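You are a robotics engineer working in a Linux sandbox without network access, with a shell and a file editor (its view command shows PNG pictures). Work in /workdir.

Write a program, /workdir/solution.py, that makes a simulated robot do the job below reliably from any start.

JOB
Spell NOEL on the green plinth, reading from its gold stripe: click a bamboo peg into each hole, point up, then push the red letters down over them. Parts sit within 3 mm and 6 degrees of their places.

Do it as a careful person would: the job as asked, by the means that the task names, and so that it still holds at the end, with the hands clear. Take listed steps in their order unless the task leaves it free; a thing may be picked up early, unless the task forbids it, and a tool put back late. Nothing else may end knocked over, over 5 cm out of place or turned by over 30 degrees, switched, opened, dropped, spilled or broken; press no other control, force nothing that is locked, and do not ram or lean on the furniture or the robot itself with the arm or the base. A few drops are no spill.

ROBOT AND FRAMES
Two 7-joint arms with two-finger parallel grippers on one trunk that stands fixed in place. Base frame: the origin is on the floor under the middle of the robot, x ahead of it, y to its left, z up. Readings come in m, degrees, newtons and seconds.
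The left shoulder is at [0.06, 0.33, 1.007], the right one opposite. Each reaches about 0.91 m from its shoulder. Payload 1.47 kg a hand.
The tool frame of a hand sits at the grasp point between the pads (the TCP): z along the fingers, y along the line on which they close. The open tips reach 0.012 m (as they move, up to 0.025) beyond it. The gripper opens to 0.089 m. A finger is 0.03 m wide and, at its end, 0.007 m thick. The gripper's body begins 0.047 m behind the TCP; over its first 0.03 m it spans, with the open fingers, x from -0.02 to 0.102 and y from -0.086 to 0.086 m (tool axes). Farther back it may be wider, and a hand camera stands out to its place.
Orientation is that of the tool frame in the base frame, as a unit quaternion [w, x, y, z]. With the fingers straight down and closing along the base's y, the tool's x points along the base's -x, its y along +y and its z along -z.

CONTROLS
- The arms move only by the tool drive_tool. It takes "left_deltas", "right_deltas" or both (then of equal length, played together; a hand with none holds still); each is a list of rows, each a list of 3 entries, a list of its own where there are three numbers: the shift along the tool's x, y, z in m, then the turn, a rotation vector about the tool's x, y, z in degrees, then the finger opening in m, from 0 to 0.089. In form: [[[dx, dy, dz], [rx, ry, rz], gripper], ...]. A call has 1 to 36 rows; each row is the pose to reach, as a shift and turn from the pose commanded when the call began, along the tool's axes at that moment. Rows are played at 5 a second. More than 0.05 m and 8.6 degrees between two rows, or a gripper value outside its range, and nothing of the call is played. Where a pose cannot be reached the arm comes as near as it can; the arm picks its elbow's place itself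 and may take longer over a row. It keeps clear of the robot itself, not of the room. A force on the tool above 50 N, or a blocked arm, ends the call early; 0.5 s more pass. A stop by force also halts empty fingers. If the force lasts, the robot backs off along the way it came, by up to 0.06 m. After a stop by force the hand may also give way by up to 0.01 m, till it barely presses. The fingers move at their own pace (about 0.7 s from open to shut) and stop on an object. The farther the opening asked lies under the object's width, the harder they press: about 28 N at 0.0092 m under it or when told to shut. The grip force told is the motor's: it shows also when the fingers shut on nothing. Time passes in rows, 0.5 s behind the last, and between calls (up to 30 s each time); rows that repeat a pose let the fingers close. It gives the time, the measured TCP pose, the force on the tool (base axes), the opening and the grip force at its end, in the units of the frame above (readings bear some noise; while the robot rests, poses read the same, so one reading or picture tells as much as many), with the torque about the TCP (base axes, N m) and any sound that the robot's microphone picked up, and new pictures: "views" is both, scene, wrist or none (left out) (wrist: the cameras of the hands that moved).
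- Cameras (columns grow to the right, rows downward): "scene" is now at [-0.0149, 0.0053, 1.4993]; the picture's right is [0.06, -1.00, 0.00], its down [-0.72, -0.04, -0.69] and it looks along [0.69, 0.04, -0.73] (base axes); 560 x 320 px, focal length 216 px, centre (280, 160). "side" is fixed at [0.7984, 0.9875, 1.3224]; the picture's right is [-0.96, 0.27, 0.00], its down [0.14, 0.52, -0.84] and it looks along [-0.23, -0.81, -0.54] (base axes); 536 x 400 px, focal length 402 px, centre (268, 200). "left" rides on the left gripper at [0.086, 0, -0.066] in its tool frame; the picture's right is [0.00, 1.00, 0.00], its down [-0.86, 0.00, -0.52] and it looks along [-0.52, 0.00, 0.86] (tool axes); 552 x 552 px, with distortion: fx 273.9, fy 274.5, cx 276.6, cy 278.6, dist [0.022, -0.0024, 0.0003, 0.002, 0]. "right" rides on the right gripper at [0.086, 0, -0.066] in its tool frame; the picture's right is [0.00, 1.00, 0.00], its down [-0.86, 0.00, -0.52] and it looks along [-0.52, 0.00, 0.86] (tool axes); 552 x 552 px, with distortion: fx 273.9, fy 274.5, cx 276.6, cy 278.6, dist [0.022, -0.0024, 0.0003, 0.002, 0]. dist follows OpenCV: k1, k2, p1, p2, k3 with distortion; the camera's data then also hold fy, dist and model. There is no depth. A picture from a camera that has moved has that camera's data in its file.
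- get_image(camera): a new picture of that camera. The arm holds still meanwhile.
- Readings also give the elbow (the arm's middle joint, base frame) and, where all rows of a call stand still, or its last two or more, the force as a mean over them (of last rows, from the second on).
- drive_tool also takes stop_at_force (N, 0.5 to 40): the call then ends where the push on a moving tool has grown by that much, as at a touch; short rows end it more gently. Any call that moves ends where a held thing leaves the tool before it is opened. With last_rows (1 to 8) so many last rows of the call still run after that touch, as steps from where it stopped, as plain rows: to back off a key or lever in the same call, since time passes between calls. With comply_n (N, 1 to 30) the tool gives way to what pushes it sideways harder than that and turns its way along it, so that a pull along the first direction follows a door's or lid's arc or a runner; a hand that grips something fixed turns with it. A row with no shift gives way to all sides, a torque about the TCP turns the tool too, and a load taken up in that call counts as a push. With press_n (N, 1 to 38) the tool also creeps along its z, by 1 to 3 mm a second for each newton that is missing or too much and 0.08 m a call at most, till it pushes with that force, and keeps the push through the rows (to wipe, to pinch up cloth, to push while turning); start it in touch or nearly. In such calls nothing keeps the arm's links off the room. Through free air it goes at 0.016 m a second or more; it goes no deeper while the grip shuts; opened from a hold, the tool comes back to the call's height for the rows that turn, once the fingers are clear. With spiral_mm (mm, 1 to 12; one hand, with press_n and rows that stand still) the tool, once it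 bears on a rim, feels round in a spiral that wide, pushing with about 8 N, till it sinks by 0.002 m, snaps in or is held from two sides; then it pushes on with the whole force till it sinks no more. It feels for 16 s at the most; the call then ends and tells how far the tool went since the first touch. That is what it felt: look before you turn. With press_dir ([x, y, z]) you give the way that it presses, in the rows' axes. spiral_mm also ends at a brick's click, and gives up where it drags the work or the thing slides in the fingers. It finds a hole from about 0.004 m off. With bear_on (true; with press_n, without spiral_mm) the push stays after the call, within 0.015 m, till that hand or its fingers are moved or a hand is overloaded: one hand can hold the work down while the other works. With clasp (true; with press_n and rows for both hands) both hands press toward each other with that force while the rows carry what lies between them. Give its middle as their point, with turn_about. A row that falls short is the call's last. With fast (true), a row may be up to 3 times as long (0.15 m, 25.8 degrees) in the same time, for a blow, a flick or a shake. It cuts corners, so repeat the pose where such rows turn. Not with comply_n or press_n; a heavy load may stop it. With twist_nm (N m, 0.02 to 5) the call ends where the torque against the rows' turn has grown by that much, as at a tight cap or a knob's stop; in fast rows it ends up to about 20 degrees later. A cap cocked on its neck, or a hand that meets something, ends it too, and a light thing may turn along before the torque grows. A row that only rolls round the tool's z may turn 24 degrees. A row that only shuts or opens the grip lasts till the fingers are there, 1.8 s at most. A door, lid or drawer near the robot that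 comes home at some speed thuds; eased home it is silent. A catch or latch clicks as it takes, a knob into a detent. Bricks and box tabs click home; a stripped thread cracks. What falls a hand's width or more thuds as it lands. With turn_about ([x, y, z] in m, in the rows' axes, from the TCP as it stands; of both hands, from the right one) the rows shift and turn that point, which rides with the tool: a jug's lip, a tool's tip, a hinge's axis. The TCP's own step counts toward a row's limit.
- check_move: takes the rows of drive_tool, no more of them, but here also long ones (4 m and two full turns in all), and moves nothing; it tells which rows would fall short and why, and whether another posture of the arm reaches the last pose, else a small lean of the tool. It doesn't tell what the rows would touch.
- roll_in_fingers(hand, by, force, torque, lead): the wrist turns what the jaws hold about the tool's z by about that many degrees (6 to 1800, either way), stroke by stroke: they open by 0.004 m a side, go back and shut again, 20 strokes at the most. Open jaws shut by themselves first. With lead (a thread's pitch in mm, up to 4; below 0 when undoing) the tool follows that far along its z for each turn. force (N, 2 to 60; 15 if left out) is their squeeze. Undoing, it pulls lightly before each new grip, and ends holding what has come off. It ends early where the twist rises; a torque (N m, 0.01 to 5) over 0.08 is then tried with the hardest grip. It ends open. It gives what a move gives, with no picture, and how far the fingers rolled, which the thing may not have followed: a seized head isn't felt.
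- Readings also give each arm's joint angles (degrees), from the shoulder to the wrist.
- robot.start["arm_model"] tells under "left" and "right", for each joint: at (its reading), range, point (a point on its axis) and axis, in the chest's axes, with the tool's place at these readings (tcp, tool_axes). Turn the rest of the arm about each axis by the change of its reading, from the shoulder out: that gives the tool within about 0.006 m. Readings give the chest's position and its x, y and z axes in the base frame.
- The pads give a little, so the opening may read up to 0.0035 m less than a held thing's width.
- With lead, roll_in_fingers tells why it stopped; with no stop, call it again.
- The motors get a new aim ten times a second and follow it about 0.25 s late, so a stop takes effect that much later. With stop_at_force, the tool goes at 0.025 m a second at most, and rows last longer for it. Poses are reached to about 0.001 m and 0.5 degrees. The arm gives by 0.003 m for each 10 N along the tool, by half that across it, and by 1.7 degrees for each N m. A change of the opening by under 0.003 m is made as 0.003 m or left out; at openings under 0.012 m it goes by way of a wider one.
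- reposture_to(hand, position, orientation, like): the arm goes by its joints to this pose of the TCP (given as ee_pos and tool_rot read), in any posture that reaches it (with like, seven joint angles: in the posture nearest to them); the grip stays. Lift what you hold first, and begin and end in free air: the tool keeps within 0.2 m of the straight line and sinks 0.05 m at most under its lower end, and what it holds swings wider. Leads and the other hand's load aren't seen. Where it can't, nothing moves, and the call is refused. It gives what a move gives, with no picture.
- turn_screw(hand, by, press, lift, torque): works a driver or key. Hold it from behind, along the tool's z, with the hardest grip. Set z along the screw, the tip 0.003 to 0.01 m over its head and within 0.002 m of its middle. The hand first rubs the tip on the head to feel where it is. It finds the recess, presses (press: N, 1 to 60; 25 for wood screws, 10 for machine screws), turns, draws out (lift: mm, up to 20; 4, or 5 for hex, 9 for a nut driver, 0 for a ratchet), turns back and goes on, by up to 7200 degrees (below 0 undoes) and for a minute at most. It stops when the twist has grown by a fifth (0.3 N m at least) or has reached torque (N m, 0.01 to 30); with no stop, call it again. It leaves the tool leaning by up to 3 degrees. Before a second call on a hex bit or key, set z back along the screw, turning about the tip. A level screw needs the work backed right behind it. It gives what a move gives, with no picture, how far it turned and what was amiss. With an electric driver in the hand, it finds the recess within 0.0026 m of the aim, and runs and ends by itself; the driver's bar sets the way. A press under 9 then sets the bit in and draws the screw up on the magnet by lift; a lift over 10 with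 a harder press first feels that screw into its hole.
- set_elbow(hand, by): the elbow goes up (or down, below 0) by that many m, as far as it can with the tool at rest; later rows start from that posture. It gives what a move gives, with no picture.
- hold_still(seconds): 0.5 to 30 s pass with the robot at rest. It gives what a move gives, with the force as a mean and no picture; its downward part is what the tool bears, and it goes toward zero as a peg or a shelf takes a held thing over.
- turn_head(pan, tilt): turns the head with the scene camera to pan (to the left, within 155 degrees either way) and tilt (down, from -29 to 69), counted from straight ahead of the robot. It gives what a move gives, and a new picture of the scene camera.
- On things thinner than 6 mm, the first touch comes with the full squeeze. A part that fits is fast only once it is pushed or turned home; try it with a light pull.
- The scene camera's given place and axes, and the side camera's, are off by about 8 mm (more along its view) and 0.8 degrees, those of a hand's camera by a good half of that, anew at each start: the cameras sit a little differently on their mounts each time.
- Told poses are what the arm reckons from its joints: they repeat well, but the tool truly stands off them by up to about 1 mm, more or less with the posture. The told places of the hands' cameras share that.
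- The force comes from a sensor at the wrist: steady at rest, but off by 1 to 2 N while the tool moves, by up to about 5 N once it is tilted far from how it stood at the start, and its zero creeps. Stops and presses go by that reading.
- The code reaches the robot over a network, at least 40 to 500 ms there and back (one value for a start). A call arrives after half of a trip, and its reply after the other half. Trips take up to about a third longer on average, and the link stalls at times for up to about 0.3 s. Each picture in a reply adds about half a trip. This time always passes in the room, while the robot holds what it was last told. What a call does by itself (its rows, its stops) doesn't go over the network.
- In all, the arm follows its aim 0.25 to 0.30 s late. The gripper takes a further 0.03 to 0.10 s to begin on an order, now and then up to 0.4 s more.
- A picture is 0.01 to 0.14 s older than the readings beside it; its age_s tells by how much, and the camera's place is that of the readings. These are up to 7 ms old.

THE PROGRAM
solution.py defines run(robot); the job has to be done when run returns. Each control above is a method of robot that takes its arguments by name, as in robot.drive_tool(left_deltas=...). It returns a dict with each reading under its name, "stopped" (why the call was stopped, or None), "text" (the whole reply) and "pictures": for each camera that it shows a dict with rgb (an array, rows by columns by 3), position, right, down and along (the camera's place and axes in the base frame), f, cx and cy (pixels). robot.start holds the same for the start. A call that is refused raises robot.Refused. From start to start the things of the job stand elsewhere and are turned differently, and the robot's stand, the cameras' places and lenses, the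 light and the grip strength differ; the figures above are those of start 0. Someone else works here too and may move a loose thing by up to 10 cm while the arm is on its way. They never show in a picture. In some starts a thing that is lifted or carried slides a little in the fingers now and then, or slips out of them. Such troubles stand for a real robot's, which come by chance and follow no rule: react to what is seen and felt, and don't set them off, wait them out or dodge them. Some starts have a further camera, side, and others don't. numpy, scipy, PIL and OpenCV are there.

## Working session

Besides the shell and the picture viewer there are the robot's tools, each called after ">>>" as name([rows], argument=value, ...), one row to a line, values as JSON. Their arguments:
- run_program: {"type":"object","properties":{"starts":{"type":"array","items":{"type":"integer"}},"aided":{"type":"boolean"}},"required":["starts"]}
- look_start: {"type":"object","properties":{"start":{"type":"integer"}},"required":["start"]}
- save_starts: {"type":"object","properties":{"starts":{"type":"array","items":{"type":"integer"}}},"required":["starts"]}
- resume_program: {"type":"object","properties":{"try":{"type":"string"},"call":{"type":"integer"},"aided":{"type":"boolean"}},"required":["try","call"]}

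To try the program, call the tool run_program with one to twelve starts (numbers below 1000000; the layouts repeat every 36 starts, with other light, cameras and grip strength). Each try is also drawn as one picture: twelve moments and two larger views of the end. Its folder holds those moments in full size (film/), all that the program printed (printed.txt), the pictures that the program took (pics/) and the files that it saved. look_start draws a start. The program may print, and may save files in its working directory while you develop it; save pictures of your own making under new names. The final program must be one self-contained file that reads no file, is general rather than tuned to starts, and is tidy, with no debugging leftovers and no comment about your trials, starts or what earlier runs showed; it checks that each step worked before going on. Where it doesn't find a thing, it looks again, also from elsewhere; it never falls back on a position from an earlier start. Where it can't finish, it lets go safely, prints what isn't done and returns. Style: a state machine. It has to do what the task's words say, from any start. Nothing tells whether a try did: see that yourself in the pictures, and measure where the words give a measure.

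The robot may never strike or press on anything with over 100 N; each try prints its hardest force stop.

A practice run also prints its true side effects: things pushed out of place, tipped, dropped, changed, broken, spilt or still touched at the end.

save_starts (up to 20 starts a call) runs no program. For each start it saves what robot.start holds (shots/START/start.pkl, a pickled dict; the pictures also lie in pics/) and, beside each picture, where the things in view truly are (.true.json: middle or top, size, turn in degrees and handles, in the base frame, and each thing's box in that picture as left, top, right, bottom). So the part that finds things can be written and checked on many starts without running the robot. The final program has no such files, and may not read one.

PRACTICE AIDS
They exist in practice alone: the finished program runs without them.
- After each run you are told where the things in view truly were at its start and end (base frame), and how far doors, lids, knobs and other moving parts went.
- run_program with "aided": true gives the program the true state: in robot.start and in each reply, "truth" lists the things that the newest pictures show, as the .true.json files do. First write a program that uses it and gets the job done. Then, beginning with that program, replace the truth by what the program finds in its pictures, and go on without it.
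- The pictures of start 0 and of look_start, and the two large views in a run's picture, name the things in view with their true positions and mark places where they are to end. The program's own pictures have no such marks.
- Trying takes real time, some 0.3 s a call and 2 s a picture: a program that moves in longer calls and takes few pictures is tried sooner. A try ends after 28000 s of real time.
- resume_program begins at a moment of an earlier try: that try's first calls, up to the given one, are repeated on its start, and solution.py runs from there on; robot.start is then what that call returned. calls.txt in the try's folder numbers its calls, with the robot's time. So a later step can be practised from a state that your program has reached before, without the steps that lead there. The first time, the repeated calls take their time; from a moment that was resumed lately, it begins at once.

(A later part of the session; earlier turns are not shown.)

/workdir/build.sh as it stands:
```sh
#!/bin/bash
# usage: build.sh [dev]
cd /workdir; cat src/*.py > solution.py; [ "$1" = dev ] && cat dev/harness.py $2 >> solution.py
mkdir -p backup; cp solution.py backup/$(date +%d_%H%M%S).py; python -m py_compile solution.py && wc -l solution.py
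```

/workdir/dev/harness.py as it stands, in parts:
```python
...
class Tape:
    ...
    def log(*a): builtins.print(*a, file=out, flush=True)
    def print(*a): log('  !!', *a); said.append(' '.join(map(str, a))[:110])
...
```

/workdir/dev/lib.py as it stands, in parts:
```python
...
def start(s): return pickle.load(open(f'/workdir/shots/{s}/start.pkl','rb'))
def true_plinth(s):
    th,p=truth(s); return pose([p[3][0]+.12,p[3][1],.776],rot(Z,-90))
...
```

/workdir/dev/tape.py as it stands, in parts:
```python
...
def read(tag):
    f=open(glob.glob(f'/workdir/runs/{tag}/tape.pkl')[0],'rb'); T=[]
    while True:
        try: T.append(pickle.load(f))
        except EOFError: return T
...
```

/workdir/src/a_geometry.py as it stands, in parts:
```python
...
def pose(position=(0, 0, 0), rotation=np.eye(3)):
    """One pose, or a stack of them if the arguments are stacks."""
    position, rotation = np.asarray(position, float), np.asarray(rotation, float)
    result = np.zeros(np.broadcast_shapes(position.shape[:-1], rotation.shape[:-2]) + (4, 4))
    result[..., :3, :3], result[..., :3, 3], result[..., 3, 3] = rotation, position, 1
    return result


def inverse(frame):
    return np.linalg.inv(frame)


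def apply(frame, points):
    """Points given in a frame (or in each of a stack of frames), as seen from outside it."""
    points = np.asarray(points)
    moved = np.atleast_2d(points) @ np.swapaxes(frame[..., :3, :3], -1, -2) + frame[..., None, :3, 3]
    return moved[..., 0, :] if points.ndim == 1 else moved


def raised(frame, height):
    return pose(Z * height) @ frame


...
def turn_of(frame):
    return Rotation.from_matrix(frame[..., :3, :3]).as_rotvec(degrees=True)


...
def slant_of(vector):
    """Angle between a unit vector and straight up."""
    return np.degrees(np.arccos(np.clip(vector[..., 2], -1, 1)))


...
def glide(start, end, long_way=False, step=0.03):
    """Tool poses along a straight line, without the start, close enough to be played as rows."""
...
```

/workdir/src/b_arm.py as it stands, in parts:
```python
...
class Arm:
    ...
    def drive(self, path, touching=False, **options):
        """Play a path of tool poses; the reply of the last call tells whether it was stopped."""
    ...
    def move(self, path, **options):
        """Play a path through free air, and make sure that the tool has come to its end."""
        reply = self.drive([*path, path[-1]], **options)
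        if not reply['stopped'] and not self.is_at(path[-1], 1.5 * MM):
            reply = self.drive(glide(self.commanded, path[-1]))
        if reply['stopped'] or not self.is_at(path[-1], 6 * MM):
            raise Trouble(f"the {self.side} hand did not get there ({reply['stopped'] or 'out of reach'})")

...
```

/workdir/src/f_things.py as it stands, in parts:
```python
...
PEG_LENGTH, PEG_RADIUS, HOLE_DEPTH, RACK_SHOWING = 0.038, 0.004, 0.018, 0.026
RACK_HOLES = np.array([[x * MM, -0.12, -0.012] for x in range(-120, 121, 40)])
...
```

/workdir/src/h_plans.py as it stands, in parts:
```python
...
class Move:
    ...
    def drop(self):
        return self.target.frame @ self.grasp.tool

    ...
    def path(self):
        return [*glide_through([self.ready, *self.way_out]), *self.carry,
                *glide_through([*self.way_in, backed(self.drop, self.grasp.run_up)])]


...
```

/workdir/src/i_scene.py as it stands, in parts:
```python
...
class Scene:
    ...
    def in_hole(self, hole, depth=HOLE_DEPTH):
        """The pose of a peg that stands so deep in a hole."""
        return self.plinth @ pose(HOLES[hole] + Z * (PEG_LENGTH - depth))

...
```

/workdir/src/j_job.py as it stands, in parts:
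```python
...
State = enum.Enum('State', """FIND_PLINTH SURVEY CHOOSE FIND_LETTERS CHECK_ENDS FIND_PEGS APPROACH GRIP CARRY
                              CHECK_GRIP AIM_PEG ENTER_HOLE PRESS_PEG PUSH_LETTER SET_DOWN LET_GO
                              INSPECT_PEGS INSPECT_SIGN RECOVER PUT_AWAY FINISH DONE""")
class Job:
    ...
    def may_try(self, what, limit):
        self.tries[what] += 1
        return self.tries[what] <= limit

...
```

>>> run_program(starts=[0,1,2,3,5,9,11,12,21,31,33,34], aided=true)

```text
start 0: the program ran to its end; ended at 1213 s after 633 calls; force stops 0; side effects: none; picture: runs/020_start0/film.png
truly, at the start (base frame, m): tall letter n middle [0.651, -0.025, 0.807], turned 6.0 degrees; tall letter o middle [0.586, 0.346, 0.807], turned 178.0 degrees; tall letter e middle [0.642, -0.332, 0.775], turned -15.0 degrees; tall letter l middle [0.658, 0.57, 0.755], turned -164.0 degrees; bamboo peg middle [0.625, 0.25, 0.771], turned -90.0 degrees; bamboo peg middle [0.625, 0.21, 0.771], turned -90.0 degrees; bamboo peg middle [0.625, 0.17, 0.771], turned -90.0 degrees; bamboo peg middle [0.625, 0.13, 0.771], turned -90.0 degrees; bamboo peg middle [0.625, 0.09, 0.771], turned -90.0 degrees; bamboo peg middle [0.625, 0.05, 0.771], turned -90.0 degrees; bamboo peg middle [0.625, 0.01, 0.771], turned -90.0 degrees; sign kit board middle [0.685, 0.13, 0.752], turned -90.0 degrees
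truly, at the end (base frame, m): tall letter n middle [0.649, -0.027, 0.807], turned 6.0 degrees; tall letter o middle [0.582, 0.344, 0.807], turned 178.0 degrees; tall letter e middle [0.642, -0.332, 0.775], turned -15.0 degrees; tall letter l middle [0.658, 0.57, 0.755], turned -164.0 degrees; bamboo peg middle [0.742, 0.278, 0.776], turned -59.0 degrees; bamboo peg middle [0.622, 0.208, 0.771], turned -90.0 degrees; bamboo peg middle [0.622, 0.168, 0.771], turned -90.0 degrees; bamboo peg middle [0.622, 0.128, 0.771], turned -90.0 degrees; bamboo peg middle [0.622, 0.088, 0.771], turned -90.0 degrees; bamboo peg middle [0.623, 0.048, 0.771], turned -90.0 degrees; bamboo peg middle [0.623, 0.008, 0.771], turned -90.0 degrees
t=1213 calls=633 GRIP: the fingers shut to 0 mm | GRIP: the fingers shut to 0 mm | GRIP: the fingers shut to 0 mm | GRIP: the fingers shut to 0 mm | GRIP: the fingers shut to 0 mm | GRIP: the fingers shut to 0 mm | GRIP: the fingers shut to 0 mm | Not done: no peg is clicked into hole 1; no peg is clicked into hole 2; no peg is clicked into hole 3; no peg

start 1: the program ran to its end; ended at 469 s after 275 calls; force stops 0; side effects: none; picture: runs/020_start1/film.png
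truly, at the start (base frame, m): tall letter n middle [0.724, -0.32, 0.807], turned 9.0 degrees; tall letter o middle [0.692, 0.259, 0.807], turned 171.0 degrees; tall letter e middle [0.606, -0.282, 0.807], turned 152.0 degrees; tall letter l middle [0.584, 0.381, 0.807], turned 149.0 degrees; bamboo peg middle [0.625, 0.15, 0.771], turned -90.0 degrees; bamboo peg middle [0.625, 0.11, 0.771], turned -90.0 degrees; bamboo peg middle [0.625, 0.07, 0.771], turned -90.0 degrees; bamboo peg middle [0.625, 0.03, 0.771], turned -90.0 degrees; bamboo peg middle [0.625, -0.01, 0.771], turned -90.0 degrees; bamboo peg middle [0.625, -0.05, 0.771], turned -90.0 degrees; bamboo peg middle [0.625, -0.09, 0.771], turned -90.0 degrees
truly, at the end (base frame, m): tall letter n middle [0.724, -0.321, 0.807], turned 9.0 degrees; tall letter o middle [0.709, 0.355, 0.807], turned 180.0 degrees; tall letter e middle [0.606, -0.283, 0.807], turned 152.0 degrees; tall letter l middle [0.584, 0.38, 0.807], turned 149.0 degrees; bamboo peg middle [0.746, 0.176, 0.776], turned -88.0 degrees; bamboo peg middle [0.761, 0.126, 0.78], turned 88.0 degrees; bamboo peg middle [0.746, 0.069, 0.776], turned -82.0 degrees; bamboo peg middle [0.746, 0.007, 0.776], turned -94.0 degrees; bamboo peg middle [0.746, -0.025, 0.776], turned -89.0 degrees; bamboo peg middle [0.746, -0.073, 0.776], turned -91.0 degrees; bamboo peg middle [0.745, -0.114, 0.776], turned -96.0 degrees
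truly, parts that move: second pink pin box lid turns from 0 (shut) to 95 (open) degrees: -0 at the start, -0 to -0 on the way, -0 at the end
t=469 calls=275 CARRY: forced drop | CARRY: forced drop | Not done: no peg is clicked into hole 2; the N is not on its pegs; the O is not on its pegs; the E is not on i

start 2: the program ran to its end; ended at 569 s after 348 calls; force stops 0; side effects: none; picture: runs/020_start2/film.png
truly, at the start (base frame, m): tall letter n middle [0.488, -0.346, 0.807], turned 132.0 degrees; tall letter o middle [0.561, 0.326, 0.807], turned 79.0 degrees; tall letter e middle [0.625, -0.249, 0.807], turned -139.0 degrees; tall letter l middle [0.552, 0.243, 0.807], turned 174.0 degrees; bamboo peg middle [0.475, 0.1, 0.771], turned -90.0 degrees; bamboo peg middle [0.475, 0.06, 0.771], turned -90.0 degrees; bamboo peg middle [0.475, 0.02, 0.771], turned -90.0 degrees; bamboo peg middle [0.475, -0.02, 0.771], turned -90.0 degrees; bamboo peg middle [0.475, -0.06, 0.771], turned -90.0 degrees; bamboo peg middle [0.475, -0.1, 0.771], turned -90.0 degrees; bamboo peg middle [0.475, -0.14, 0.771], turned -90.0 degrees; sign plinth middle [0.595, -0.02, 0.764], turned -90.0 degrees; sign kit board middle [0.535, -0.02, 0.752], turned -90.0 degrees; foam letter b middle [0.783, -0.044, 0.761], turned 171.0 degrees; number one template middle [0.803, 0.166, 0.74], turned -90.0 degrees; set square middle [0.786, 0.091, 0.741], turned -178.0 degrees
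truly, at the end (base frame, m): tall letter n middle [0.488, -0.346, 0.807], turned 132.0 degrees; tall letter o middle [0.561, 0.326, 0.807], turned 79.0 degrees; tall letter e middle [0.625, -0.249, 0.807], turned -139.0 degrees; tall letter l middle [0.552, 0.243, 0.807], turned 174.0 degrees; bamboo peg middle [0.596, 0.128, 0.776], turned -94.0 degrees; bamboo peg middle [0.596, 0.078, 0.776], turned 17.0 degrees; bamboo peg middle [0.596, 0.021, 0.776], turned -89.0 degrees; bamboo peg middle [0.596, -0.041, 0.776], turned -90.0 degrees; bamboo peg middle [0.596, -0.073, 0.777], turned -87.0 degrees; bamboo peg middle [0.596, -0.121, 0.776], turned -89.0 degrees; bamboo peg middle [0.595, -0.162, 0.776], turned -90.0 degrees
truly, parts that move: second pink pin box lid turns from 0 (shut) to 95 (open) degrees: -0 at the start, -0 to -0 on the way, -0 at the end
t=569 calls=348 CARRY: the left hand did not get there (stopped in row 5 (left hand): the held thing left the tool; the comman | CARRY: forced drop | The peg is not where it was. | Not done: the N is not on its pegs; the O is not on its pegs; the E is not on its pegs; the L is not on its pe

start 3: the program ran to its end; ended at 524 s after 265 calls; force stops 0; side effects: none; picture: runs/020_start3/film.png
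truly, at the start (base frame, m): tall letter n middle [0.54, -0.29, 0.807], turned -107.0 degrees; tall letter o middle [0.686, 0.391, 0.807], turned -52.0 degrees; tall letter e middle [0.647, -0.29, 0.807], turned -50.0 degrees; tall letter l middle [0.586, 0.301, 0.807], turned -95.0 degrees; bamboo peg middle [0.525, 0.15, 0.771], turned -90.0 degrees; bamboo peg middle [0.525, 0.11, 0.771], turned -90.0 degrees; bamboo peg middle [0.525, 0.07, 0.771], turned -90.0 degrees; bamboo peg middle [0.525, 0.03, 0.771], turned -90.0 degrees; bamboo peg middle [0.525, -0.01, 0.771], turned -90.0 degrees; bamboo peg middle [0.525, -0.05, 0.771], turned -90.0 degrees; bamboo peg middle [0.525, -0.09, 0.771], turned -90.0 degrees; sign kit board middle [0.585, 0.03, 0.752], turned -90.0 degrees; sign plinth middle [0.645, 0.03, 0.764], turned -90.0 degrees
truly, at the end (base frame, m): tall letter n middle [0.54, -0.29, 0.807], turned -107.0 degrees; tall letter o middle [0.686, 0.391, 0.807], turned -52.0 degrees; tall letter e middle [0.647, -0.29, 0.807], turned -50.0 degrees; tall letter l middle [0.586, 0.301, 0.807], turned -95.0 degrees; bamboo peg middle [0.645, 0.178, 0.776], turned -90.0 degrees; bamboo peg middle [0.645, 0.128, 0.776], turned -88.0 degrees; bamboo peg middle [0.645, 0.071, 0.776], turned -89.0 degrees; bamboo peg middle [0.645, 0.009, 0.776], turned -85.0 degrees; bamboo peg middle [0.602, -0.043, 0.756], turned 168.0 degrees; bamboo peg middle [0.645, -0.023, 0.776], turned -89.0 degrees; bamboo peg middle [0.578, -0.082, 0.771], turned -79.0 degrees
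truly, parts that move: second pink pin box lid turns from 0 (shut) to 95 (open) degrees: -0 at the start, -0 to -0 on the way, -0 at the end; first yellow pin box lid turns from 0 (shut) to 95 (open) degrees: -0 at the start, -0 to -0 on the way, -0 at the end
t=524 calls=265 CARRY: forced drop | CARRY: forced drop | Not done: no peg is clicked into hole 6; no peg is clicked into hole 7; the N is not on its pegs; the O is not

start 5: the program ran to its end; ended at 430 s after 212 calls; force stops 0; side effects: none; picture: runs/020_start5/film.png
truly, at the start (base frame, m): tall letter n middle [0.601, -0.258, 0.807], turned -179.0 degrees; tall letter o middle [0.774, 0.372, 0.807], turned 129.0 degrees; tall letter e middle [0.638, -0.364, 0.755], turned 155.0 degrees; tall letter l middle [0.691, 0.316, 0.807], turned 124.0 degrees; bamboo peg middle [0.625, 0.2, 0.771], turned -90.0 degrees; bamboo peg middle [0.625, 0.16, 0.771], turned -90.0 degrees; bamboo peg middle [0.625, 0.12, 0.771], turned -90.0 degrees; bamboo peg middle [0.625, 0.08, 0.771], turned -90.0 degrees; bamboo peg middle [0.625, 0.04, 0.771], turned -90.0 degrees; bamboo peg middle [0.625, 0.0, 0.771], turned -90.0 degrees; bamboo peg middle [0.625, -0.04, 0.771], turned -90.0 degrees; sign kit board middle [0.685, 0.08, 0.752], turned -90.0 degrees; sign plinth middle [0.745, 0.08, 0.764], turned -90.0 degrees
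truly, at the end (base frame, m): tall letter n middle [0.601, -0.258, 0.807], turned -179.0 degrees; tall letter o middle [0.774, 0.372, 0.807], turned 129.0 degrees; tall letter e middle [0.638, -0.364, 0.755], turned 155.0 degrees; tall letter l middle [0.691, 0.316, 0.807], turned 124.0 degrees; bamboo peg middle [0.745, 0.227, 0.776], turned -88.0 degrees; bamboo peg middle [0.745, 0.177, 0.776], turned -90.0 degrees; bamboo peg middle [0.745, 0.12, 0.776], turned -90.0 degrees; bamboo peg middle [0.745, 0.058, 0.776], turned -94.0 degrees; bamboo peg middle [0.745, 0.026, 0.776], turned -74.0 degrees; bamboo peg middle [0.745, -0.022, 0.776], turned -91.0 degrees; bamboo peg middle [0.745, -0.063, 0.776], turned -91.0 degrees
t=430 calls=212 CARRY: forced drop | CARRY: forced drop | GRIP: the fingers shut to 0 mm | Not done: the N is not on its pegs; the O is not on its pegs; the E is not on its pegs; the L is not on its pe

start 9: the program ran to its end; ended at 728 s after 447 calls; force stops 0; side effects: none; picture: runs/020_start9/film.png
truly, at the start (base frame, m): tall letter n middle [0.544, -0.202, 0.807], turned -53.0 degrees; tall letter o middle [0.74, 0.248, 0.807], turned -19.0 degrees; tall letter e middle [0.656, -0.231, 0.807], turned 171.0 degrees; tall letter l middle [0.56, 0.288, 0.807], turned 171.0 degrees; bamboo peg middle [0.575, 0.15, 0.771], turned -90.0 degrees; bamboo peg middle [0.575, 0.11, 0.771], turned -90.0 degrees; bamboo peg middle [0.575, 0.07, 0.771], turned -90.0 degrees; bamboo peg middle [0.575, 0.03, 0.771], turned -90.0 degrees; bamboo peg middle [0.575, -0.01, 0.771], turned -90.0 degrees; bamboo peg middle [0.575, -0.05, 0.771], turned -90.0 degrees; bamboo peg middle [0.575, -0.09, 0.771], turned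 -90.0 degrees; sign kit board middle [0.635, 0.03, 0.752], turned -90.0 degrees; sign plinth middle [0.695, 0.03, 0.764], turned -90.0 degrees; foam number three middle [0.908, -0.255, 0.762], turned 114.0 degrees; round template middle [0.904, -0.238, 0.74], turned -90.0 degrees
truly, at the end (base frame, m): tall letter n middle [0.544, -0.202, 0.807], turned -53.0 degrees; tall letter o middle [0.74, 0.248, 0.807], turned -19.0 degrees; tall letter e middle [0.656, -0.231, 0.807], turned 171.0 degrees; tall letter l middle [0.56, 0.288, 0.807], turned 171.0 degrees; bamboo peg middle [0.695, 0.179, 0.776], turned -86.0 degrees; bamboo peg middle [0.695, 0.129, 0.776], turned -8.0 degrees; bamboo peg middle [0.694, 0.072, 0.776], turned -92.0 degrees; bamboo peg middle [0.694, 0.01, 0.776], turned -90.0 degrees; bamboo peg middle [0.694, -0.022, 0.776], turned -56.0 degrees; bamboo peg middle [0.694, -0.07, 0.776], turned -105.0 degrees; bamboo peg middle [0.694, -0.111, 0.776], turned -95.0 degrees
truly, parts that move: second pink pin box lid turns from 0 (shut) to 95 (open) degrees: -0 at the start, -0 to -0 on the way, -0 at the end
t=728 calls=447 CARRY: forced drop | CARRY: forced drop | The peg is not where it was. | Not done: the N is not on its pegs; the O is not on its pegs; the E is not on its pegs; the L is not on its pe

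start 11: the program ran to its end; ended at 1752 s after 913 calls; force stops 0; side effects: none; picture: runs/020_start11/film.png
truly, at the start (base frame, m): tall letter n middle [0.742, -0.212, 0.807], turned 134.0 degrees; tall letter o middle [0.536, 0.031, 0.807], turned 89.0 degrees; tall letter e middle [0.616, -0.224, 0.807], turned 147.0 degrees; tall letter l middle [0.727, 0.371, 0.807], turned 141.0 degrees; bamboo peg middle [0.575, 0.2, 0.771], turned -90.0 degrees; bamboo peg middle [0.575, 0.16, 0.771], turned -90.0 degrees; bamboo peg middle [0.575, 0.12, 0.771], turned -90.0 degrees; bamboo peg middle [0.575, 0.08, 0.771], turned -90.0 degrees; bamboo peg middle [0.575, 0.04, 0.771], turned -90.0 degrees; bamboo peg middle [0.575, 0.0, 0.771], turned -90.0 degrees; bamboo peg middle [0.575, -0.04, 0.771], turned -90.0 degrees; sign kit board middle [0.635, 0.08, 0.752], turned -90.0 degrees; sign plinth middle [0.695, 0.08, 0.764], turned -90.0 degrees
truly, at the end (base frame, m): tall letter n middle [0.741, -0.212, 0.807], turned 134.0 degrees; tall letter o middle [0.533, 0.031, 0.807], turned 89.0 degrees; tall letter e middle [0.615, -0.224, 0.807], turned 147.0 degrees; tall letter l middle [0.725, 0.371, 0.807], turned 141.0 degrees; bamboo peg middle [0.657, 0.254, 0.761], turned -152.0 degrees; bamboo peg middle [0.692, 0.228, 0.776], turned -89.0 degrees; bamboo peg middle [0.692, 0.178, 0.776], turned -91.0 degrees; bamboo peg middle [0.692, 0.121, 0.776], turned -58.0 degrees; bamboo peg middle [0.573, 0.04, 0.771], turned -90.0 degrees; bamboo peg middle [0.574, 0.0, 0.771], turned -90.0 degrees; bamboo peg middle [0.574, -0.04, 0.771], turned -90.0 degrees
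t=1752 calls=913 The peg is not where it was. | The peg is not where it was. | The peg is not where it was. | The peg is not where it was. | The peg is not where it was. | The peg is not where it was. | The peg is not where it was. | Not done: no peg is clicked into hole 4; no peg is clicked into hole 5; no peg is clicked into hole 6; no peg

start 12: the program ran to its end; ended at 349 s after 191 calls; force stops 0; side effects: none; picture: runs/020_start12/film.png
truly, at the start (base frame, m): tall letter n middle [0.614, -0.189, 0.807], turned -74.0 degrees; tall letter o middle [0.529, 0.145, 0.807], turned 76.0 degrees; tall letter e middle [0.747, -0.412, 0.755], turned -150.0 degrees; tall letter l middle [0.731, 0.308, 0.807], turned 95.0 degrees; bamboo peg middle [0.575, 0.15, 0.771], turned -90.0 degrees; bamboo peg middle [0.575, 0.11, 0.771], turned -90.0 degrees; bamboo peg middle [0.575, 0.07, 0.771], turned -90.0 degrees; bamboo peg middle [0.575, 0.03, 0.771], turned -90.0 degrees; bamboo peg middle [0.575, -0.01, 0.771], turned -90.0 degrees; bamboo peg middle [0.575, -0.05, 0.771], turned -90.0 degrees; bamboo peg middle [0.575, -0.09, 0.771], turned -90.0 degrees; sign kit board middle [0.635, 0.03, 0.752], turned -90.0 degrees; sign plinth middle [0.695, 0.03, 0.764], turned -90.0 degrees
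truly, at the end (base frame, m): tall letter n middle [0.614, -0.189, 0.807], turned -74.0 degrees; tall letter o middle [0.529, 0.145, 0.807], turned 76.0 degrees; tall letter e middle [0.747, -0.412, 0.755], turned -150.0 degrees; tall letter l middle [0.731, 0.308, 0.807], turned 95.0 degrees; bamboo peg middle [0.695, 0.178, 0.776], turned -158.0 degrees; bamboo peg middle [0.695, 0.128, 0.776], turned -135.0 degrees; bamboo peg middle [0.695, 0.071, 0.776], turned -105.0 degrees; bamboo peg middle [0.695, 0.009, 0.776], turned -90.0 degrees; bamboo peg middle [0.695, -0.023, 0.776], turned -122.0 degrees; bamboo peg middle [0.695, -0.071, 0.776], turned -90.0 degrees; bamboo peg middle [0.695, -0.112, 0.776], turned -89.0 degrees
truly, parts that move: second pink pin box lid turns from 0 (shut) to 95 (open) degrees: -0 at the start, -0 to -0 on the way, -0 at the end
t=349 calls=191 CARRY: forced drop | CARRY: forced drop | Not done: the N is not on its pegs; the O is not on its pegs; the E is not on its pegs; the L is not on its pe

start 21: the program ran to its end; ended at 713 s after 315 calls; force stops 0; side effects: none; picture: runs/020_start21/film.png
truly, at the start (base frame, m): tall letter n middle [0.705, -0.284, 0.807], turned -98.0 degrees; tall letter o middle [0.641, 0.247, 0.807], turned 56.0 degrees; tall letter e middle [0.721, -0.096, 0.807], turned 89.0 degrees; tall letter l middle [0.712, 0.309, 0.807], turned -79.0 degrees; bamboo peg middle [0.675, 0.15, 0.771], turned -90.0 degrees; bamboo peg middle [0.675, 0.11, 0.771], turned -90.0 degrees; bamboo peg middle [0.675, 0.07, 0.771], turned -90.0 degrees; bamboo peg middle [0.675, 0.03, 0.771], turned -90.0 degrees; bamboo peg middle [0.675, -0.01, 0.771], turned -90.0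 degrees; bamboo peg middle [0.675, -0.05, 0.771], turned -90.0 degrees; bamboo peg middle [0.675, -0.09, 0.771], turned -90.0 degrees; sign kit board middle [0.735, 0.03, 0.752], turned -90.0 degrees
truly, at the end (base frame, m): tall letter n middle [0.705, -0.284, 0.807], turned -98.0 degrees; tall letter o middle [0.641, 0.247, 0.807], turned 56.0 degrees; tall letter e middle [0.671, -0.204, 0.807], turned 121.0 degrees; tall letter l middle [0.712, 0.309, 0.807], turned -79.0 degrees; bamboo peg middle [0.794, 0.178, 0.778], turned -119.0 degrees; bamboo peg middle [0.794, 0.128, 0.778], turned -91.0 degrees; bamboo peg middle [0.794, 0.071, 0.776], turned -83.0 degrees; bamboo peg middle [0.794, 0.009, 0.778], turned -92.0 degrees; bamboo peg middle [0.758, -0.019, 0.771], turned -87.0 degrees; bamboo peg middle [0.794, -0.023, 0.776], turned -137.0 degrees; bamboo peg middle [0.794, -0.071, 0.777], turned -93.0 degrees
t=713 calls=315 CARRY: forced drop | CARRY: forced drop | Not done: no peg is clicked into hole 7; the N is not on its pegs; the O is not on its pegs; the E is not on i

start 31: the program ran to its end; ended at 434 s after 226 calls; force stops 0; side effects: none; picture: runs/020_start31/film.png
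truly, at the start (base frame, m): tall letter n middle [0.736, -0.248, 0.807], turned -175.0 degrees; tall letter o middle [0.534, 0.157, 0.807], turned -73.0 degrees; tall letter e middle [0.62, -0.288, 0.807], turned -133.0 degrees; tall letter l middle [0.729, 0.381, 0.807], turned 105.0 degrees; bamboo peg middle [0.575, 0.2, 0.771], turned -90.0 degrees; bamboo peg middle [0.575, 0.16, 0.771], turned -90.0 degrees; bamboo peg middle [0.575, 0.12, 0.771], turned -90.0 degrees; bamboo peg middle [0.575, 0.08, 0.771], turned -90.0 degrees; bamboo peg middle [0.575, 0.04, 0.771], turned -90.0 degrees; bamboo peg middle [0.575, 0.0, 0.771], turned -90.0 degrees; bamboo peg middle [0.575, -0.04, 0.771], turned -90.0 degrees; sign kit board middle [0.635, 0.08, 0.752], turned -90.0 degrees; sign plinth middle [0.695, 0.08, 0.764], turned -90.0 degrees
truly, at the end (base frame, m): tall letter n middle [0.733, -0.248, 0.807], turned -175.0 degrees; tall letter o middle [0.531, 0.158, 0.807], turned -73.0 degrees; tall letter e middle [0.617, -0.288, 0.807], turned -133.0 degrees; tall letter l middle [0.727, 0.381, 0.807], turned 105.0 degrees; bamboo peg middle [0.692, 0.228, 0.776], turned -70.0 degrees; bamboo peg middle [0.692, 0.178, 0.778], turned -80.0 degrees; bamboo peg middle [0.692, 0.121, 0.776], turned -93.0 degrees; bamboo peg middle [0.692, 0.059, 0.776], turned -106.0 degrees; bamboo peg middle [0.692, 0.027, 0.777], turned -89.0 degrees; bamboo peg middle [0.692, -0.021, 0.776], turned -89.0 degrees; bamboo peg middle [0.692, -0.062, 0.776], turned -77.0 degrees
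t=434 calls=226 CARRY: forced drop | CARRY: forced drop | Not done: the N is not on its pegs; the O is not on its pegs; the E is not on its pegs; the L is not on its pe

start 33: the program ran to its end; ended at 1980 s after 925 calls; force stops 0; side effects: none; picture: runs/020_start33/film.png
truly, at the start (base frame, m): tall letter n middle [0.565, -0.151, 0.807], turned 2.0 degrees; tall letter o middle [0.565, 0.175, 0.807], turned -83.0 degrees; tall letter e middle [0.675, -0.145, 0.807], turned -169.0 degrees; tall letter l middle [0.493, 0.385, 0.807], turned -128.0 degrees; bamboo peg middle [0.525, 0.2, 0.771], turned -90.0 degrees; bamboo peg middle [0.525, 0.16, 0.771], turned -90.0 degrees; bamboo peg middle [0.525, 0.12, 0.771], turned -90.0 degrees; bamboo peg middle [0.525, 0.08, 0.771], turned -90.0 degrees; bamboo peg middle [0.525, 0.04, 0.771], turned -90.0 degrees; bamboo peg middle [0.525, 0.0, 0.771], turned -90.0 degrees; bamboo peg middle [0.525, -0.04, 0.771], turned -90.0 degrees; sign kit board middle [0.585, 0.08, 0.752], turned -90.0 degrees; sign plinth middle [0.645, 0.08, 0.764], turned -90.0 degrees
truly, at the end (base frame, m): tall letter n middle [0.559, -0.159, 0.807], turned 2.0 degrees; tall letter o middle [0.558, 0.167, 0.807], turned -83.0 degrees; tall letter e middle [0.669, -0.152, 0.807], turned -168.0 degrees; tall letter l middle [0.485, 0.377, 0.807], turned -128.0 degrees; bamboo peg middle [0.637, 0.219, 0.777], turned -48.0 degrees; bamboo peg middle [0.637, 0.169, 0.776], turned -40.0 degrees; bamboo peg middle [0.518, 0.112, 0.771], turned -80.0 degrees; bamboo peg middle [0.518, 0.072, 0.771], turned -90.0 degrees; bamboo peg middle [0.518, 0.032, 0.771], turned -90.0 degrees; bamboo peg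 middle [0.518, -0.008, 0.771], turned -90.0 degrees; bamboo peg middle [0.519, -0.048, 0.771], turned -90.0 degrees
t=1980 calls=925 The peg is not where it was. | The peg is not where it was. | The peg is not where it was. | The peg is not where it was. | The peg is not where it was. | The peg is not where it was. | The peg is not where it was. | Not done: no peg is clicked into hole 3; no peg is clicked into hole 4; no peg is clicked into hole 5; no peg

start 34: the program ran to its end; ended at 940 s after 416 calls; force stops 0; side effects: none; picture: runs/020_start34/film.png
truly, at the start (base frame, m): tall letter n middle [0.578, -0.07, 0.807], turned 71.0 degrees; tall letter o middle [0.586, 0.383, 0.807], turned 125.0 degrees; tall letter e middle [0.673, 0.008, 0.807], turned 105.0 degrees; tall letter l middle [0.679, 0.373, 0.807], turned -162.0 degrees; bamboo peg middle [0.625, 0.2, 0.771], turned -90.0 degrees; bamboo peg middle [0.625, 0.16, 0.771], turned -90.0 degrees; bamboo peg middle [0.625, 0.12, 0.771], turned -90.0 degrees; bamboo peg middle [0.625, 0.08, 0.771], turned -90.0 degrees; bamboo peg middle [0.625, 0.04, 0.771], turned -90.0 degrees; bamboo peg middle [0.625, 0.0, 0.771], turned -90.0 degrees; bamboo peg middle [0.625, -0.04, 0.771], turned -90.0 degrees; sign kit board middle [0.685, 0.08, 0.752], turned -90.0 degrees; sign plinth middle [0.745, 0.08, 0.764], turned -90.0 degrees
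truly, at the end (base frame, m): tall letter n middle [0.616, -0.164, 0.807], turned 60.0 degrees; tall letter o middle [0.586, 0.372, 0.807], turned 124.0 degrees; tall letter e middle [0.669, -0.005, 0.807], turned 105.0 degrees; tall letter l middle [0.678, 0.361, 0.807], turned -162.0 degrees; bamboo peg middle [0.742, 0.213, 0.776], turned -89.0 degrees; bamboo peg middle [0.741, 0.163, 0.776], turned -89.0 degrees; bamboo peg middle [0.741, 0.106, 0.776], turned -90.0 degrees; bamboo peg middle [0.74, 0.044, 0.776], turned -76.0 degrees; bamboo peg middle [0.74, 0.012, 0.776], turned -99.0 degrees; bamboo peg middle [0.739, -0.036, 0.776], turned -98.0 degrees; bamboo peg middle [0.739, -0.077, 0.782], turned -73.0 degrees
t=940 calls=416 The peg is not where it was. | The peg is not where it was. | The peg is not where it was. | The E has been moved. | GRIP: the fingers shut to 0 mm | The peg is not where it was. | The peg is not where it was. | Not done: no peg is clicked into hole 2; no peg is clicked into hole 3; no peg is clicked into hole 4; no peg
```

```bash
cd /workdir && cat > dev/flow.py <<'E'
from tape import *
import re
def flow(tag):
    """one line per peg contact: entry touches and presses, with the board's drift"""
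    T=read(tag); s=int(tag.split('start')[1]); P=true_plinth(s); rd=dict(T[0][2]); last=None; out=[]; ref=None
    def drift(tr):
        d=[]
        for t in tr:
            if t['name']=='sign kit board': return (np.array(t['centre'][:2])-apply(P,[0,-.06,0])[:2])*1e3
            if t['name']=='bamboo peg' and t['tilt']<3 and t['centre'][2]<.773 and t['centre'][2]>.769:
                H=apply(P,RACK_HOLES)[:,:2]; e=np.array(t['centre'][:2])-H; e=e[np.linalg.norm(e,axis=1).argmin()]
                if np.linalg.norm(e)<.018: d.append(e*1e3)
            if t['name']=='sign plinth': d.append((np.array(t['centre'][:2])-P[:2,3])*1e3)
        return np.mean(d,0) if d else None
    old=np.zeros(2)
    for n,(name,args,r) in enumerate(T):
        if not isinstance(r,dict) or name=='check_move': continue
        if name=='drive_tool':
            side='left' if 'left_deltas' in args else 'right'; went=(np.array(r[side+'_ee_pos'])-rd[side+'_ee_pos'])*1e3
            w,x,y,z=rd[side+'_tool_rot']; R=Rotation.from_quat([x,y,z,w]).as_matrix(); tl=f"{side[0]}{slant_of(-R[:,2]):.0f}{'' if R[2,0]<0 else 'hi'}"
            if args.get('stop_at_force') in (8,10,12) and rd[side+'_grip_width']<.01 and rd[side+'_grasp_force']>5: out.append(f"e{-went[2]-3:.0f}")
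            if 'press_n' in args: out.append(f"P{n}:{tl}[{went[0]:.0f},{went[1]:.0f},{-went[2]:.0f}]{'*' if r.get('heard') else '-'}{r['time_s']-rd['time_s']:.0f}s")
        rd.update(r)
        if r.get('truth'):
            d=drift(r['truth'])
            if d is not None and np.linalg.norm(d-old)>1.6: out.append(f'DRIFT@{n}{d.round().astype(int).tolist()}'); old=d
    print(s,open(f'runs/{tag}/log.txt').readline().strip()[:9],' '.join(out)[:int(os.environ.get('W',700))])
for pat in sys.argv[1:]:
    for d in sorted(glob.glob('runs/'+pat)): flow(os.path.basename(d))
E
python dev/flow.py '020_*'
```

```text
0 ENTRY 12 e10 P48:l15[-6,-2,7]-18s DRIFT@48[-4, -1] P72:l15[-4,2,2]-8s P94:l15[-1,0,4]-17s P118:l15[-4,6,11]-17s DRIFT@118[-6, -1] DRIFT@139[-3, -2]
1 ENTRY 12 e11 P44:l15[0,1,13]-6s P52:l15[1,0,11]*4s e10 P105:l15[2,1,13]-13s P113:l15[0,1,11]*4s e7 P133:l30[3,0,18]-4s P141:l30[1,0,11]*4s e10 P170:l42[1,0,12]*4s e8 P194:r15[1,-1,18]-5s P202:r15[-0,-3,11]-12s P210:r15[1,1,11]*4s e1 e7 P233:r15[1,1,19]-4s P241:r15[1,0,11]*4s
11 ENTRY 8 e0 e10 P118:l15[-0,0,11]*4s e11 P130:l15[0,-0,10]*4s e10 P143:l15[-4,-0,10]*14s DRIFT@143[-2, 0]
12 ENTRY 12 P68:l15[2,2,18]*5s e10 P80:l15[0,0,10]*4s e10 P92:l15[0,0,11]*4s e10 P104:l15[1,0,12]*4s e10 P149:r15[0,0,12]*4s e10 P161:r15[0,-0,11]*4s e1 e10 P178:r15[0,-0,11]*4s
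2 ENTRY 12 e10 P58:l15[1,0,12]*4s e0 e-0 e2 e0 e0 e0 e1 e1 e2 e1 e1 e2 e2 e2 e3 e3 e1 e0 e7 P219:r15[-1,0,19]*3s e2 e10 P235:r15[-0,-0,11]*5s e10 P247:r15[0,-0,11]*4s e1 e0 e1 e1 e-0 e1 e1 e1 e2 e1 e2 e1 e1 e11 P311:r15[0,1,9]*4s e10 P323:r15[1,0,12]*4s e11 P336:r15[0,-0,11]*4s
21 ENTRY 8 e10 P57:l15[-0,0,11]*4s e10 P71:l30[2,0,9]*4s e-3 e1 e5 P101:l30[4,0,19]*4s e10 P113:l30[1,-0,10]*4s e11 P259:l42hi[0,-0,10]*4s e1 e-1 e4 P309:r30[1,-1,19]*4s
3 ENTRY 8 e10 P42:l15[-0,-0,12]*4s e-0 e11 P58:l15[-0,0,11]*5s e10 P70:l15[-1,-1,11]*4s e1 e6 P93:l15[-1,2,20]*5s e11 P251:r15[1,1,12]*4s
31 ENTRY 8 e11 P86:l15[-2,3,12]*15s e1 e11 P102:l0hi[-1,2,11]*14s e0 e5 P125:l15[-1,1,20]*5s e7 P137:l15[-0,1,14]*3s e2 e10 P182:l3[0,0,10]*4s e10 P194:l15[0,1,12]*4s e10 P206:l15[2,2,12]-14s DRIFT@206[-3, 0] P214:l15[1,1,12]*4s
33 ENTRY 8 e10 P43:l0[0,2,10]*15s e1 e8 P139:l15[-4,-3,7]-18s DRIFT@139[-3, 0] P164:l15[-2,1,3]-17s DRIFT@164[-2, -2] P174:l15[-5,-2,3]-17s DRIFT@174[-4, -3] P199:l15[-6,-6,3]-17s DRIFT@199[-7, -8] P224:l15[-1,2,12]*9s
34 ENTRY 12 e1 e10 P48:l15[-0,0,10]*4s e11 P61:l15[0,-1,12]*5s e10 P73:l15[1,-0,11]*4s e11 P85:l30[1,-0,11]*4s e1 e9 P121:l15hi[0,0,11]*4s e11 P138:r15hi[-1,2,12]*15s P207:r15[1,0,6]-7s P215:r15[0,2,11]-8s P223:r15[-3,-1,4]-17s DRIFT@223[-1, -2] P243:r15[-3,-8,5]-15s DRIFT@243[-4, -8] P263:r15[-3,-5,3]-17s DRIFT@263[-4, -14]
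5 ENTRY 8 e10 P89:l15[0,1,11]*4s e10 P102:l15[0,0,10]*4s e-0 e10 P118:l15[-1,0,10]*4s e7 P154:l15[1,0,9]*4s e10 P166:l15[1,-0,10]*4s e10 P186:r15[0,1,9]*4s e10 P200:r15[0,0,9]*4s
9 ENTRY 8 e1 e0 e-0 e-0 e5 P76:l15[-2,-1,19]*5s e1 e-0 e-0 e1 e6 P164:l15[0,2,16]*4s e0 e0 e-1 e-1 e11 P193:l15[1,-0,10]*4s e2 e1 e-1 e0 e10 P221:l15[0,-0,11]*4s e1 e-1 e1 e2 e3 e4 e5 P383:r30[1,-1,19]*5s e10 P396:r15[1,1,10]*4s e-0 e-1 e1 e2 e1 e7 P435:r15[-3,-1,17]*6s
```

```bash
cd /workdir && cat > dev/o_press.py <<'E'
PEGS_ONLY=True
_instrument=instrument
def instrument(job,tape,log):
    count=[zlib.crc32(tape.start['pictures']['scene']['rgb'].tobytes())%4]
    def press_peg(self=job):
        arm, peg = self.move.arm, self.thing; k=count[0]%4; count[0]+=1
        down=(-arm.commanded[2,:3]).tolist(); t0=arm.tool; T0=self.readings['time_s']; f0=np.array(arm.read('contact_force'))
        goal=pose((arm.commanded-self.move.drop)[:3,3]*[1,1,0])@raised(self.move.drop,-.008)
        try:
            if k==0: reply=arm.drive([*glide(arm.commanded,goal,step=.001),goal,goal],touching=True,comply_n=1.5)
            if k==1: reply=arm.drive([arm.commanded]*10,press_n=20,comply_n=1.5,press_dir=down)
            if k==2: reply=arm.drive(glide(arm.commanded,raised(arm.commanded,-.006),step=.0005),press_n=20,comply_n=1.5,press_dir=down)
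            if k==3: reply=arm.drive([arm.commanded]*10,press_n=20,spiral_mm=1,press_dir=down)
        except self.robot.Refused as e: reply={}; log('REFUSED',k,e)
        arm.commanded=arm.tool
        log(f"PRESS k{k} {'SNAP' if 'snap' in str(reply.get('heard')) else '----'} tilt {slant_of(-t0[:3,2]):.0f} from {(t0[2,3]-self.move.drop[2,3])*1e3:.0f} went",((arm.tool-t0)[:3,3]*1e3).round(1),'turn',turn_of(inverse(t0)@arm.tool).round(1),'F',(np.array(arm.read('contact_force'))-f0).round(1),f"{self.readings['time_s']-T0:.0f}s grip {arm.read('grasp_force')}",str(reply.get('stopped'))[11:70])
        peg.clicked |= 'snap' in str(reply.get('heard'))
        peg.home = peg.clicked or not self.may_try(('press', peg.hole), 2)
        peg.frame = self.scene.in_hole(peg.hole, HOLE_DEPTH if peg.home else 0.013)
        self.pegs_inspected = True
        return State.LET_GO
    job.press_peg=press_peg; job.MOST_MOVES=16; job.MOST_SEARCHES=0
    _instrument(job,tape,log)
E
./build.sh dev dev/o_press.py
```

```text
2424 solution.py
```

>>> run_program(starts=[0,1,33], aided=true)

```text
start 0: the program ran to its end; ended at 339 s after 210 calls; force stops 0; side effects: none; picture: runs/021_start0/film.png
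truly, at the start (base frame, m): tall letter n middle [0.651, -0.025, 0.807], turned 6.0 degrees; tall letter o middle [0.586, 0.346, 0.807], turned 178.0 degrees; tall letter e middle [0.642, -0.332, 0.775], turned -15.0 degrees; tall letter l middle [0.658, 0.57, 0.755], turned -164.0 degrees; bamboo peg middle [0.625, 0.25, 0.771], turned -90.0 degrees; bamboo peg middle [0.625, 0.21, 0.771], turned -90.0 degrees; bamboo peg middle [0.625, 0.17, 0.771], turned -90.0 degrees; bamboo peg middle [0.625, 0.13, 0.771], turned -90.0 degrees; bamboo peg middle [0.625, 0.09, 0.771], turned -90.0 degrees; bamboo peg middle [0.625, 0.05, 0.771], turned -90.0 degrees; bamboo peg middle [0.625, 0.01, 0.771], turned -90.0 degrees; sign kit board middle [0.685, 0.13, 0.752], turned -90.0 degrees
truly, at the end (base frame, m): tall letter n middle [0.651, -0.025, 0.807], turned 6.0 degrees; tall letter o middle [0.586, 0.346, 0.807], turned 178.0 degrees; tall letter e middle [0.642, -0.332, 0.775], turned -15.0 degrees; tall letter l middle [0.658, 0.57, 0.755], turned -164.0 degrees; bamboo peg middle [0.745, 0.277, 0.776], turned -88.0 degrees; bamboo peg middle [0.745, 0.227, 0.776], turned -89.0 degrees; bamboo peg middle [0.745, 0.17, 0.776], turned -91.0 degrees; bamboo peg middle [0.731, 0.102, 0.78], turned -66.0 degrees; bamboo peg middle [0.625, 0.09, 0.771], turned -90.0 degrees; bamboo peg middle [0.71, 0.411, 0.771], turned -90.0 degrees; bamboo peg middle [0.625, 0.01, 0.771], turned -90.0 degrees
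t=339 calls=210 The peg is not where it was. | The peg is not where it was. | The peg has slid far in the fingers. | The peg is not where it was. | Not done: no peg is clicked into hole 4; no peg is clicked into hole 5; no peg is clicked into hole 6; no peg

start 1: the program ran to its end; ended at 411 s after 252 calls; force stops 0; side effects: none; picture: runs/021_start1/film.png
truly, at the start (base frame, m): tall letter n middle [0.724, -0.32, 0.807], turned 9.0 degrees; tall letter o middle [0.692, 0.259, 0.807], turned 171.0 degrees; tall letter e middle [0.606, -0.282, 0.807], turned 152.0 degrees; tall letter l middle [0.584, 0.381, 0.807], turned 149.0 degrees; bamboo peg middle [0.625, 0.15, 0.771], turned -90.0 degrees; bamboo peg middle [0.625, 0.11, 0.771], turned -90.0 degrees; bamboo peg middle [0.625, 0.07, 0.771], turned -90.0 degrees; bamboo peg middle [0.625, 0.03, 0.771], turned -90.0 degrees; bamboo peg middle [0.625, -0.01, 0.771], turned -90.0 degrees; bamboo peg middle [0.625, -0.05, 0.771], turned -90.0 degrees; bamboo peg middle [0.625, -0.09, 0.771], turned -90.0 degrees
truly, at the end (base frame, m): tall letter n middle [0.724, -0.32, 0.807], turned 9.0 degrees; tall letter o middle [0.693, 0.258, 0.807], turned 174.0 degrees; tall letter e middle [0.606, -0.282, 0.807], turned 152.0 degrees; tall letter l middle [0.584, 0.381, 0.807], turned 149.0 degrees; bamboo peg middle [0.744, 0.178, 0.776], turned -83.0 degrees; bamboo peg middle [0.744, 0.128, 0.776], turned -86.0 degrees; bamboo peg middle [0.744, 0.071, 0.778], turned -87.0 degrees; bamboo peg middle [0.744, 0.009, 0.776], turned -86.0 degrees; bamboo peg middle [0.759, -0.025, 0.78], turned -95.0 degrees; bamboo peg middle [0.62, 0.269, 0.771], turned -30.0 degrees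; bamboo peg middle [0.625, -0.09, 0.771], turned -90.0 degrees
truly, parts that move: second pink pin box lid turns from 0 (shut) to 95 (open) degrees: -0 at the start, -0 to -0 on the way, -0 at the end
t=411 calls=252 The peg is not where it was. | The peg has turned by 8 degrees in the fingers. | The peg has turned by 7 degrees in the fingers. | The peg has turned by 7 degrees in the fingers. | The peg has turned by 6 degrees in the fingers. | The peg has slid far in the fingers. | Not done: no peg is clicked into hole 5; no peg is clicked into hole 6; no peg is clicked into hole 7; the N i

start 33: the program ran to its end; ended at 351 s after 209 calls; force stops 0; side effects: none; picture: runs/021_start33/film.png
truly, at the start (base frame, m): tall letter n middle [0.565, -0.151, 0.807], turned 2.0 degrees; tall letter o middle [0.565, 0.175, 0.807], turned -83.0 degrees; tall letter e middle [0.675, -0.145, 0.807], turned -169.0 degrees; tall letter l middle [0.493, 0.385, 0.807], turned -128.0 degrees; bamboo peg middle [0.525, 0.2, 0.771], turned -90.0 degrees; bamboo peg middle [0.525, 0.16, 0.771], turned -90.0 degrees; bamboo peg middle [0.525, 0.12, 0.771], turned -90.0 degrees; bamboo peg middle [0.525, 0.08, 0.771], turned -90.0 degrees; bamboo peg middle [0.525, 0.04, 0.771], turned -90.0 degrees; bamboo peg middle [0.525, 0.0, 0.771], turned -90.0 degrees; bamboo peg middle [0.525, -0.04, 0.771], turned -90.0 degrees; sign kit board middle [0.585, 0.08, 0.752], turned -90.0 degrees; sign plinth middle [0.645, 0.08, 0.764], turned -90.0 degrees
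truly, at the end (base frame, m): tall letter n middle [0.565, -0.151, 0.807], turned 2.0 degrees; tall letter o middle [0.565, 0.175, 0.807], turned -83.0 degrees; tall letter e middle [0.675, -0.145, 0.807], turned -169.0 degrees; tall letter l middle [0.493, 0.385, 0.807], turned -128.0 degrees; bamboo peg middle [0.645, 0.229, 0.776], turned -59.0 degrees; bamboo peg middle [0.645, 0.179, 0.776], turned -89.0 degrees; bamboo peg middle [0.645, 0.122, 0.776], turned -59.0 degrees; bamboo peg middle [0.645, 0.06, 0.776], turned -91.0 degrees; bamboo peg middle [0.645, 0.028, 0.776], turned 32.0 degrees; bamboo peg middle [0.645, -0.02, 0.776], turned -91.0 degrees; bamboo peg middle [0.645, -0.061, 0.776], turned -91.0 degrees
t=351 calls=209 Not done: the N is not on its pegs; the O is not on its pegs; the E is not on its pegs; the L is not on its pe
```

```bash
cd /workdir; for s in 0 1 33; do echo == $s; grep -E '^PRESS k|REFUSED|!!' runs/021_start$s/log.txt | sed -E 's/\s+/ /g' | cut -c1-190; done
```

```text
== 0
PRESS k3 SNAP tilt 17 from 7 went [ -0.2 -0.1 -10.8] turn [-0. 0.7 0.2] F [-1.1 0. 0.2] 7s grip 28.1 row 10 (left hand): it sank and bears again, or is held fro
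PRESS k0 ---- tilt 15 from 11 went [ -0.4 -0.5 -10.6] turn [-0.4 0.1 0.2] F [ 3.2 -0.5 3. ] 5s grip 28.1 
PRESS k1 SNAP tilt 15 from 5 went [ 1.6 0.4 -11.5] turn [ 0.5 -0.7 -0.1] F [-3.3 1.1 17.2] 3s grip 27.5 
PRESS k2 ---- tilt 15 from 13 went [ 2.2 2.4 -12.2] turn [ 0.9 -1.1 -0.3] F [-0.8 1.3 19.2] 3s grip 27.4 
PRESS k3 ---- tilt 15 from 5 went [ 0.9 -0.1 -12. ] turn [-0.5 -0. 0.1] F [-0.3 0. 1.9] 3s grip 27.7 row 10 (left hand): it sank and bears again, or is held fro
PRESS k0 SNAP tilt 15 from 5 went [ 0.6 -0.3 -3.8] turn [-0.4 0.8 0.2] F [ 2.2 -0.7 2.9] 4s grip 27.9 
PRESS k1 ---- tilt 15 from 12 went [ 2.7 1.4 -8.5] turn [ 0.1 -0.8 -0.2] F [-1. 1.5 17.3] 3s grip 28.1 
 !! The peg is not where it was.
 !! The peg is not where it was.
 !! The peg has slid far in the fingers.
 !! The peg is not where it was.
 !! Not done: no peg is clicked into hole 4; no peg is clicked into hole 5; no peg is clicked into hole 6; no peg is clicked into hole 7; the N is not on its pegs; the O is not on its pegs; 
== 1
PRESS k2 ---- tilt 15 from 13 went [ 2.5 0.3 -19.9] turn [-0. 0. -0.1] F [-3.2 1.3 20.2] 3s grip 21.8 
PRESS k3 SNAP tilt 15 from 5 went [ 2.7 -0.8 4.4] turn [ 0.5 -0.2 -0.2] F [-1.1 -0.2 7.4] 3s grip 16.8 row 10 (left hand): it sank and bears again, or is held fro
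PRESS k0 ---- tilt 15 from 8 went [-0.4 0.4 -5.8] turn [ 0.5 -0.5 -0.1] F [ 3. -0.7 3.3] 4s grip 22.2 
PRESS k1 ---- tilt 15 from 5 went [ 1.2 -0.4 -12.4] turn [ 0.3 -0.4 0.2] F [-4.2 1.3 19.5] 3s grip 22.4 
PRESS k2 SNAP tilt 15 from 5 went [ 2. 0. -11.9] turn [ 0.1 0.4 -0. ] F [-1.1 0.5 21.7] 3s grip 22.4 
PRESS k3 SNAP tilt 15 from 13 went [ 3.3 0.5 -20.3] turn [-0.1 0.9 0. ] F [ 0.5 -0.1 0.5] 4s grip 21.6 row 10 (left hand): it sank and bears again, or is held fro
PRESS k0 ---- tilt 15 from 7 went [-1. 0.1 -5.8] turn [-0.1 -0.1 -0.1] F [ 1.9 -1.1 3.3] 4s grip 21.7 
PRESS k1 SNAP tilt 30 from 6 went [ 2.2 -0.4 -13.2] turn [ 0.1 -0.6 -0. ] F [-2.7 2.7 18.2] 3s grip 21.6 
 !! The peg is not where it was.
 !! The peg has turned by 8 degrees in the fingers.
 !! The peg has turned by 7 degrees in the fingers.
 !! The peg has turned by 7 degrees in the fingers.
 !! The peg has turned by 6 degrees in the fingers.
 !! The peg has slid far in the fingers.
 !! Not done: no peg is clicked into hole 5; no peg is clicked into hole 6; no peg is clicked into hole 7; the N is not on its pegs; the O is not on its pegs; the E is not on its pegs; the L
== 33
PRESS k3 SNAP tilt 0 from 8 went [ 0. 0.4 -9.4] turn [ 0.1 -0.3 -0. ] F [ 0.6 0. -0.4] 4s grip 27.9 row 10 (left hand): it sank and bears again, or is held fro
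PRESS k0 SNAP tilt 1 from 8 went [-0.7 0.6 -9. ] turn [-0.1 -0.4 0. ] F [ 1.5 -0.1 2.7] 4s grip 28.2 
PRESS k1 SNAP tilt 15 from 8 went [ 0.1 -0.6 -9.9] turn [ 0.1 0.1 -0.2] F [-2.5 0.9 17.3] 3s grip 28.5 
PRESS k2 SNAP tilt 15 from 7 went [ 0.1 0. -10.1] turn [0.2 0.7 0. ] F [-1.5 0.9 19.3] 3s grip 27.5 
PRESS k3 SNAP tilt 15 from 8 went [ 0. -0.2 -11.7] turn [ 0.3 0.7 -0.7] F [-0.6 1.6 0.4] 4s grip 27.6 row 10 (left hand): it sank and bears again, or is held fro
PRESS k0 SNAP tilt 15 from 8 went [-0.1 0.2 -8.8] turn [-0.3 0.1 -0. ] F [0.1 0. 3.4] 4s grip 27.8 
PRESS k1 SNAP tilt 15 from 8 went [ 0. -0.4 -10.4] turn [-0.4 -0.4 0.1] F [-0.9 0.9 15. ] 3s grip 27.8 
 !! Not done: the N is not on its pegs; the O is not on its pegs; the E is not on its pegs; the L is not on its pegs.
```

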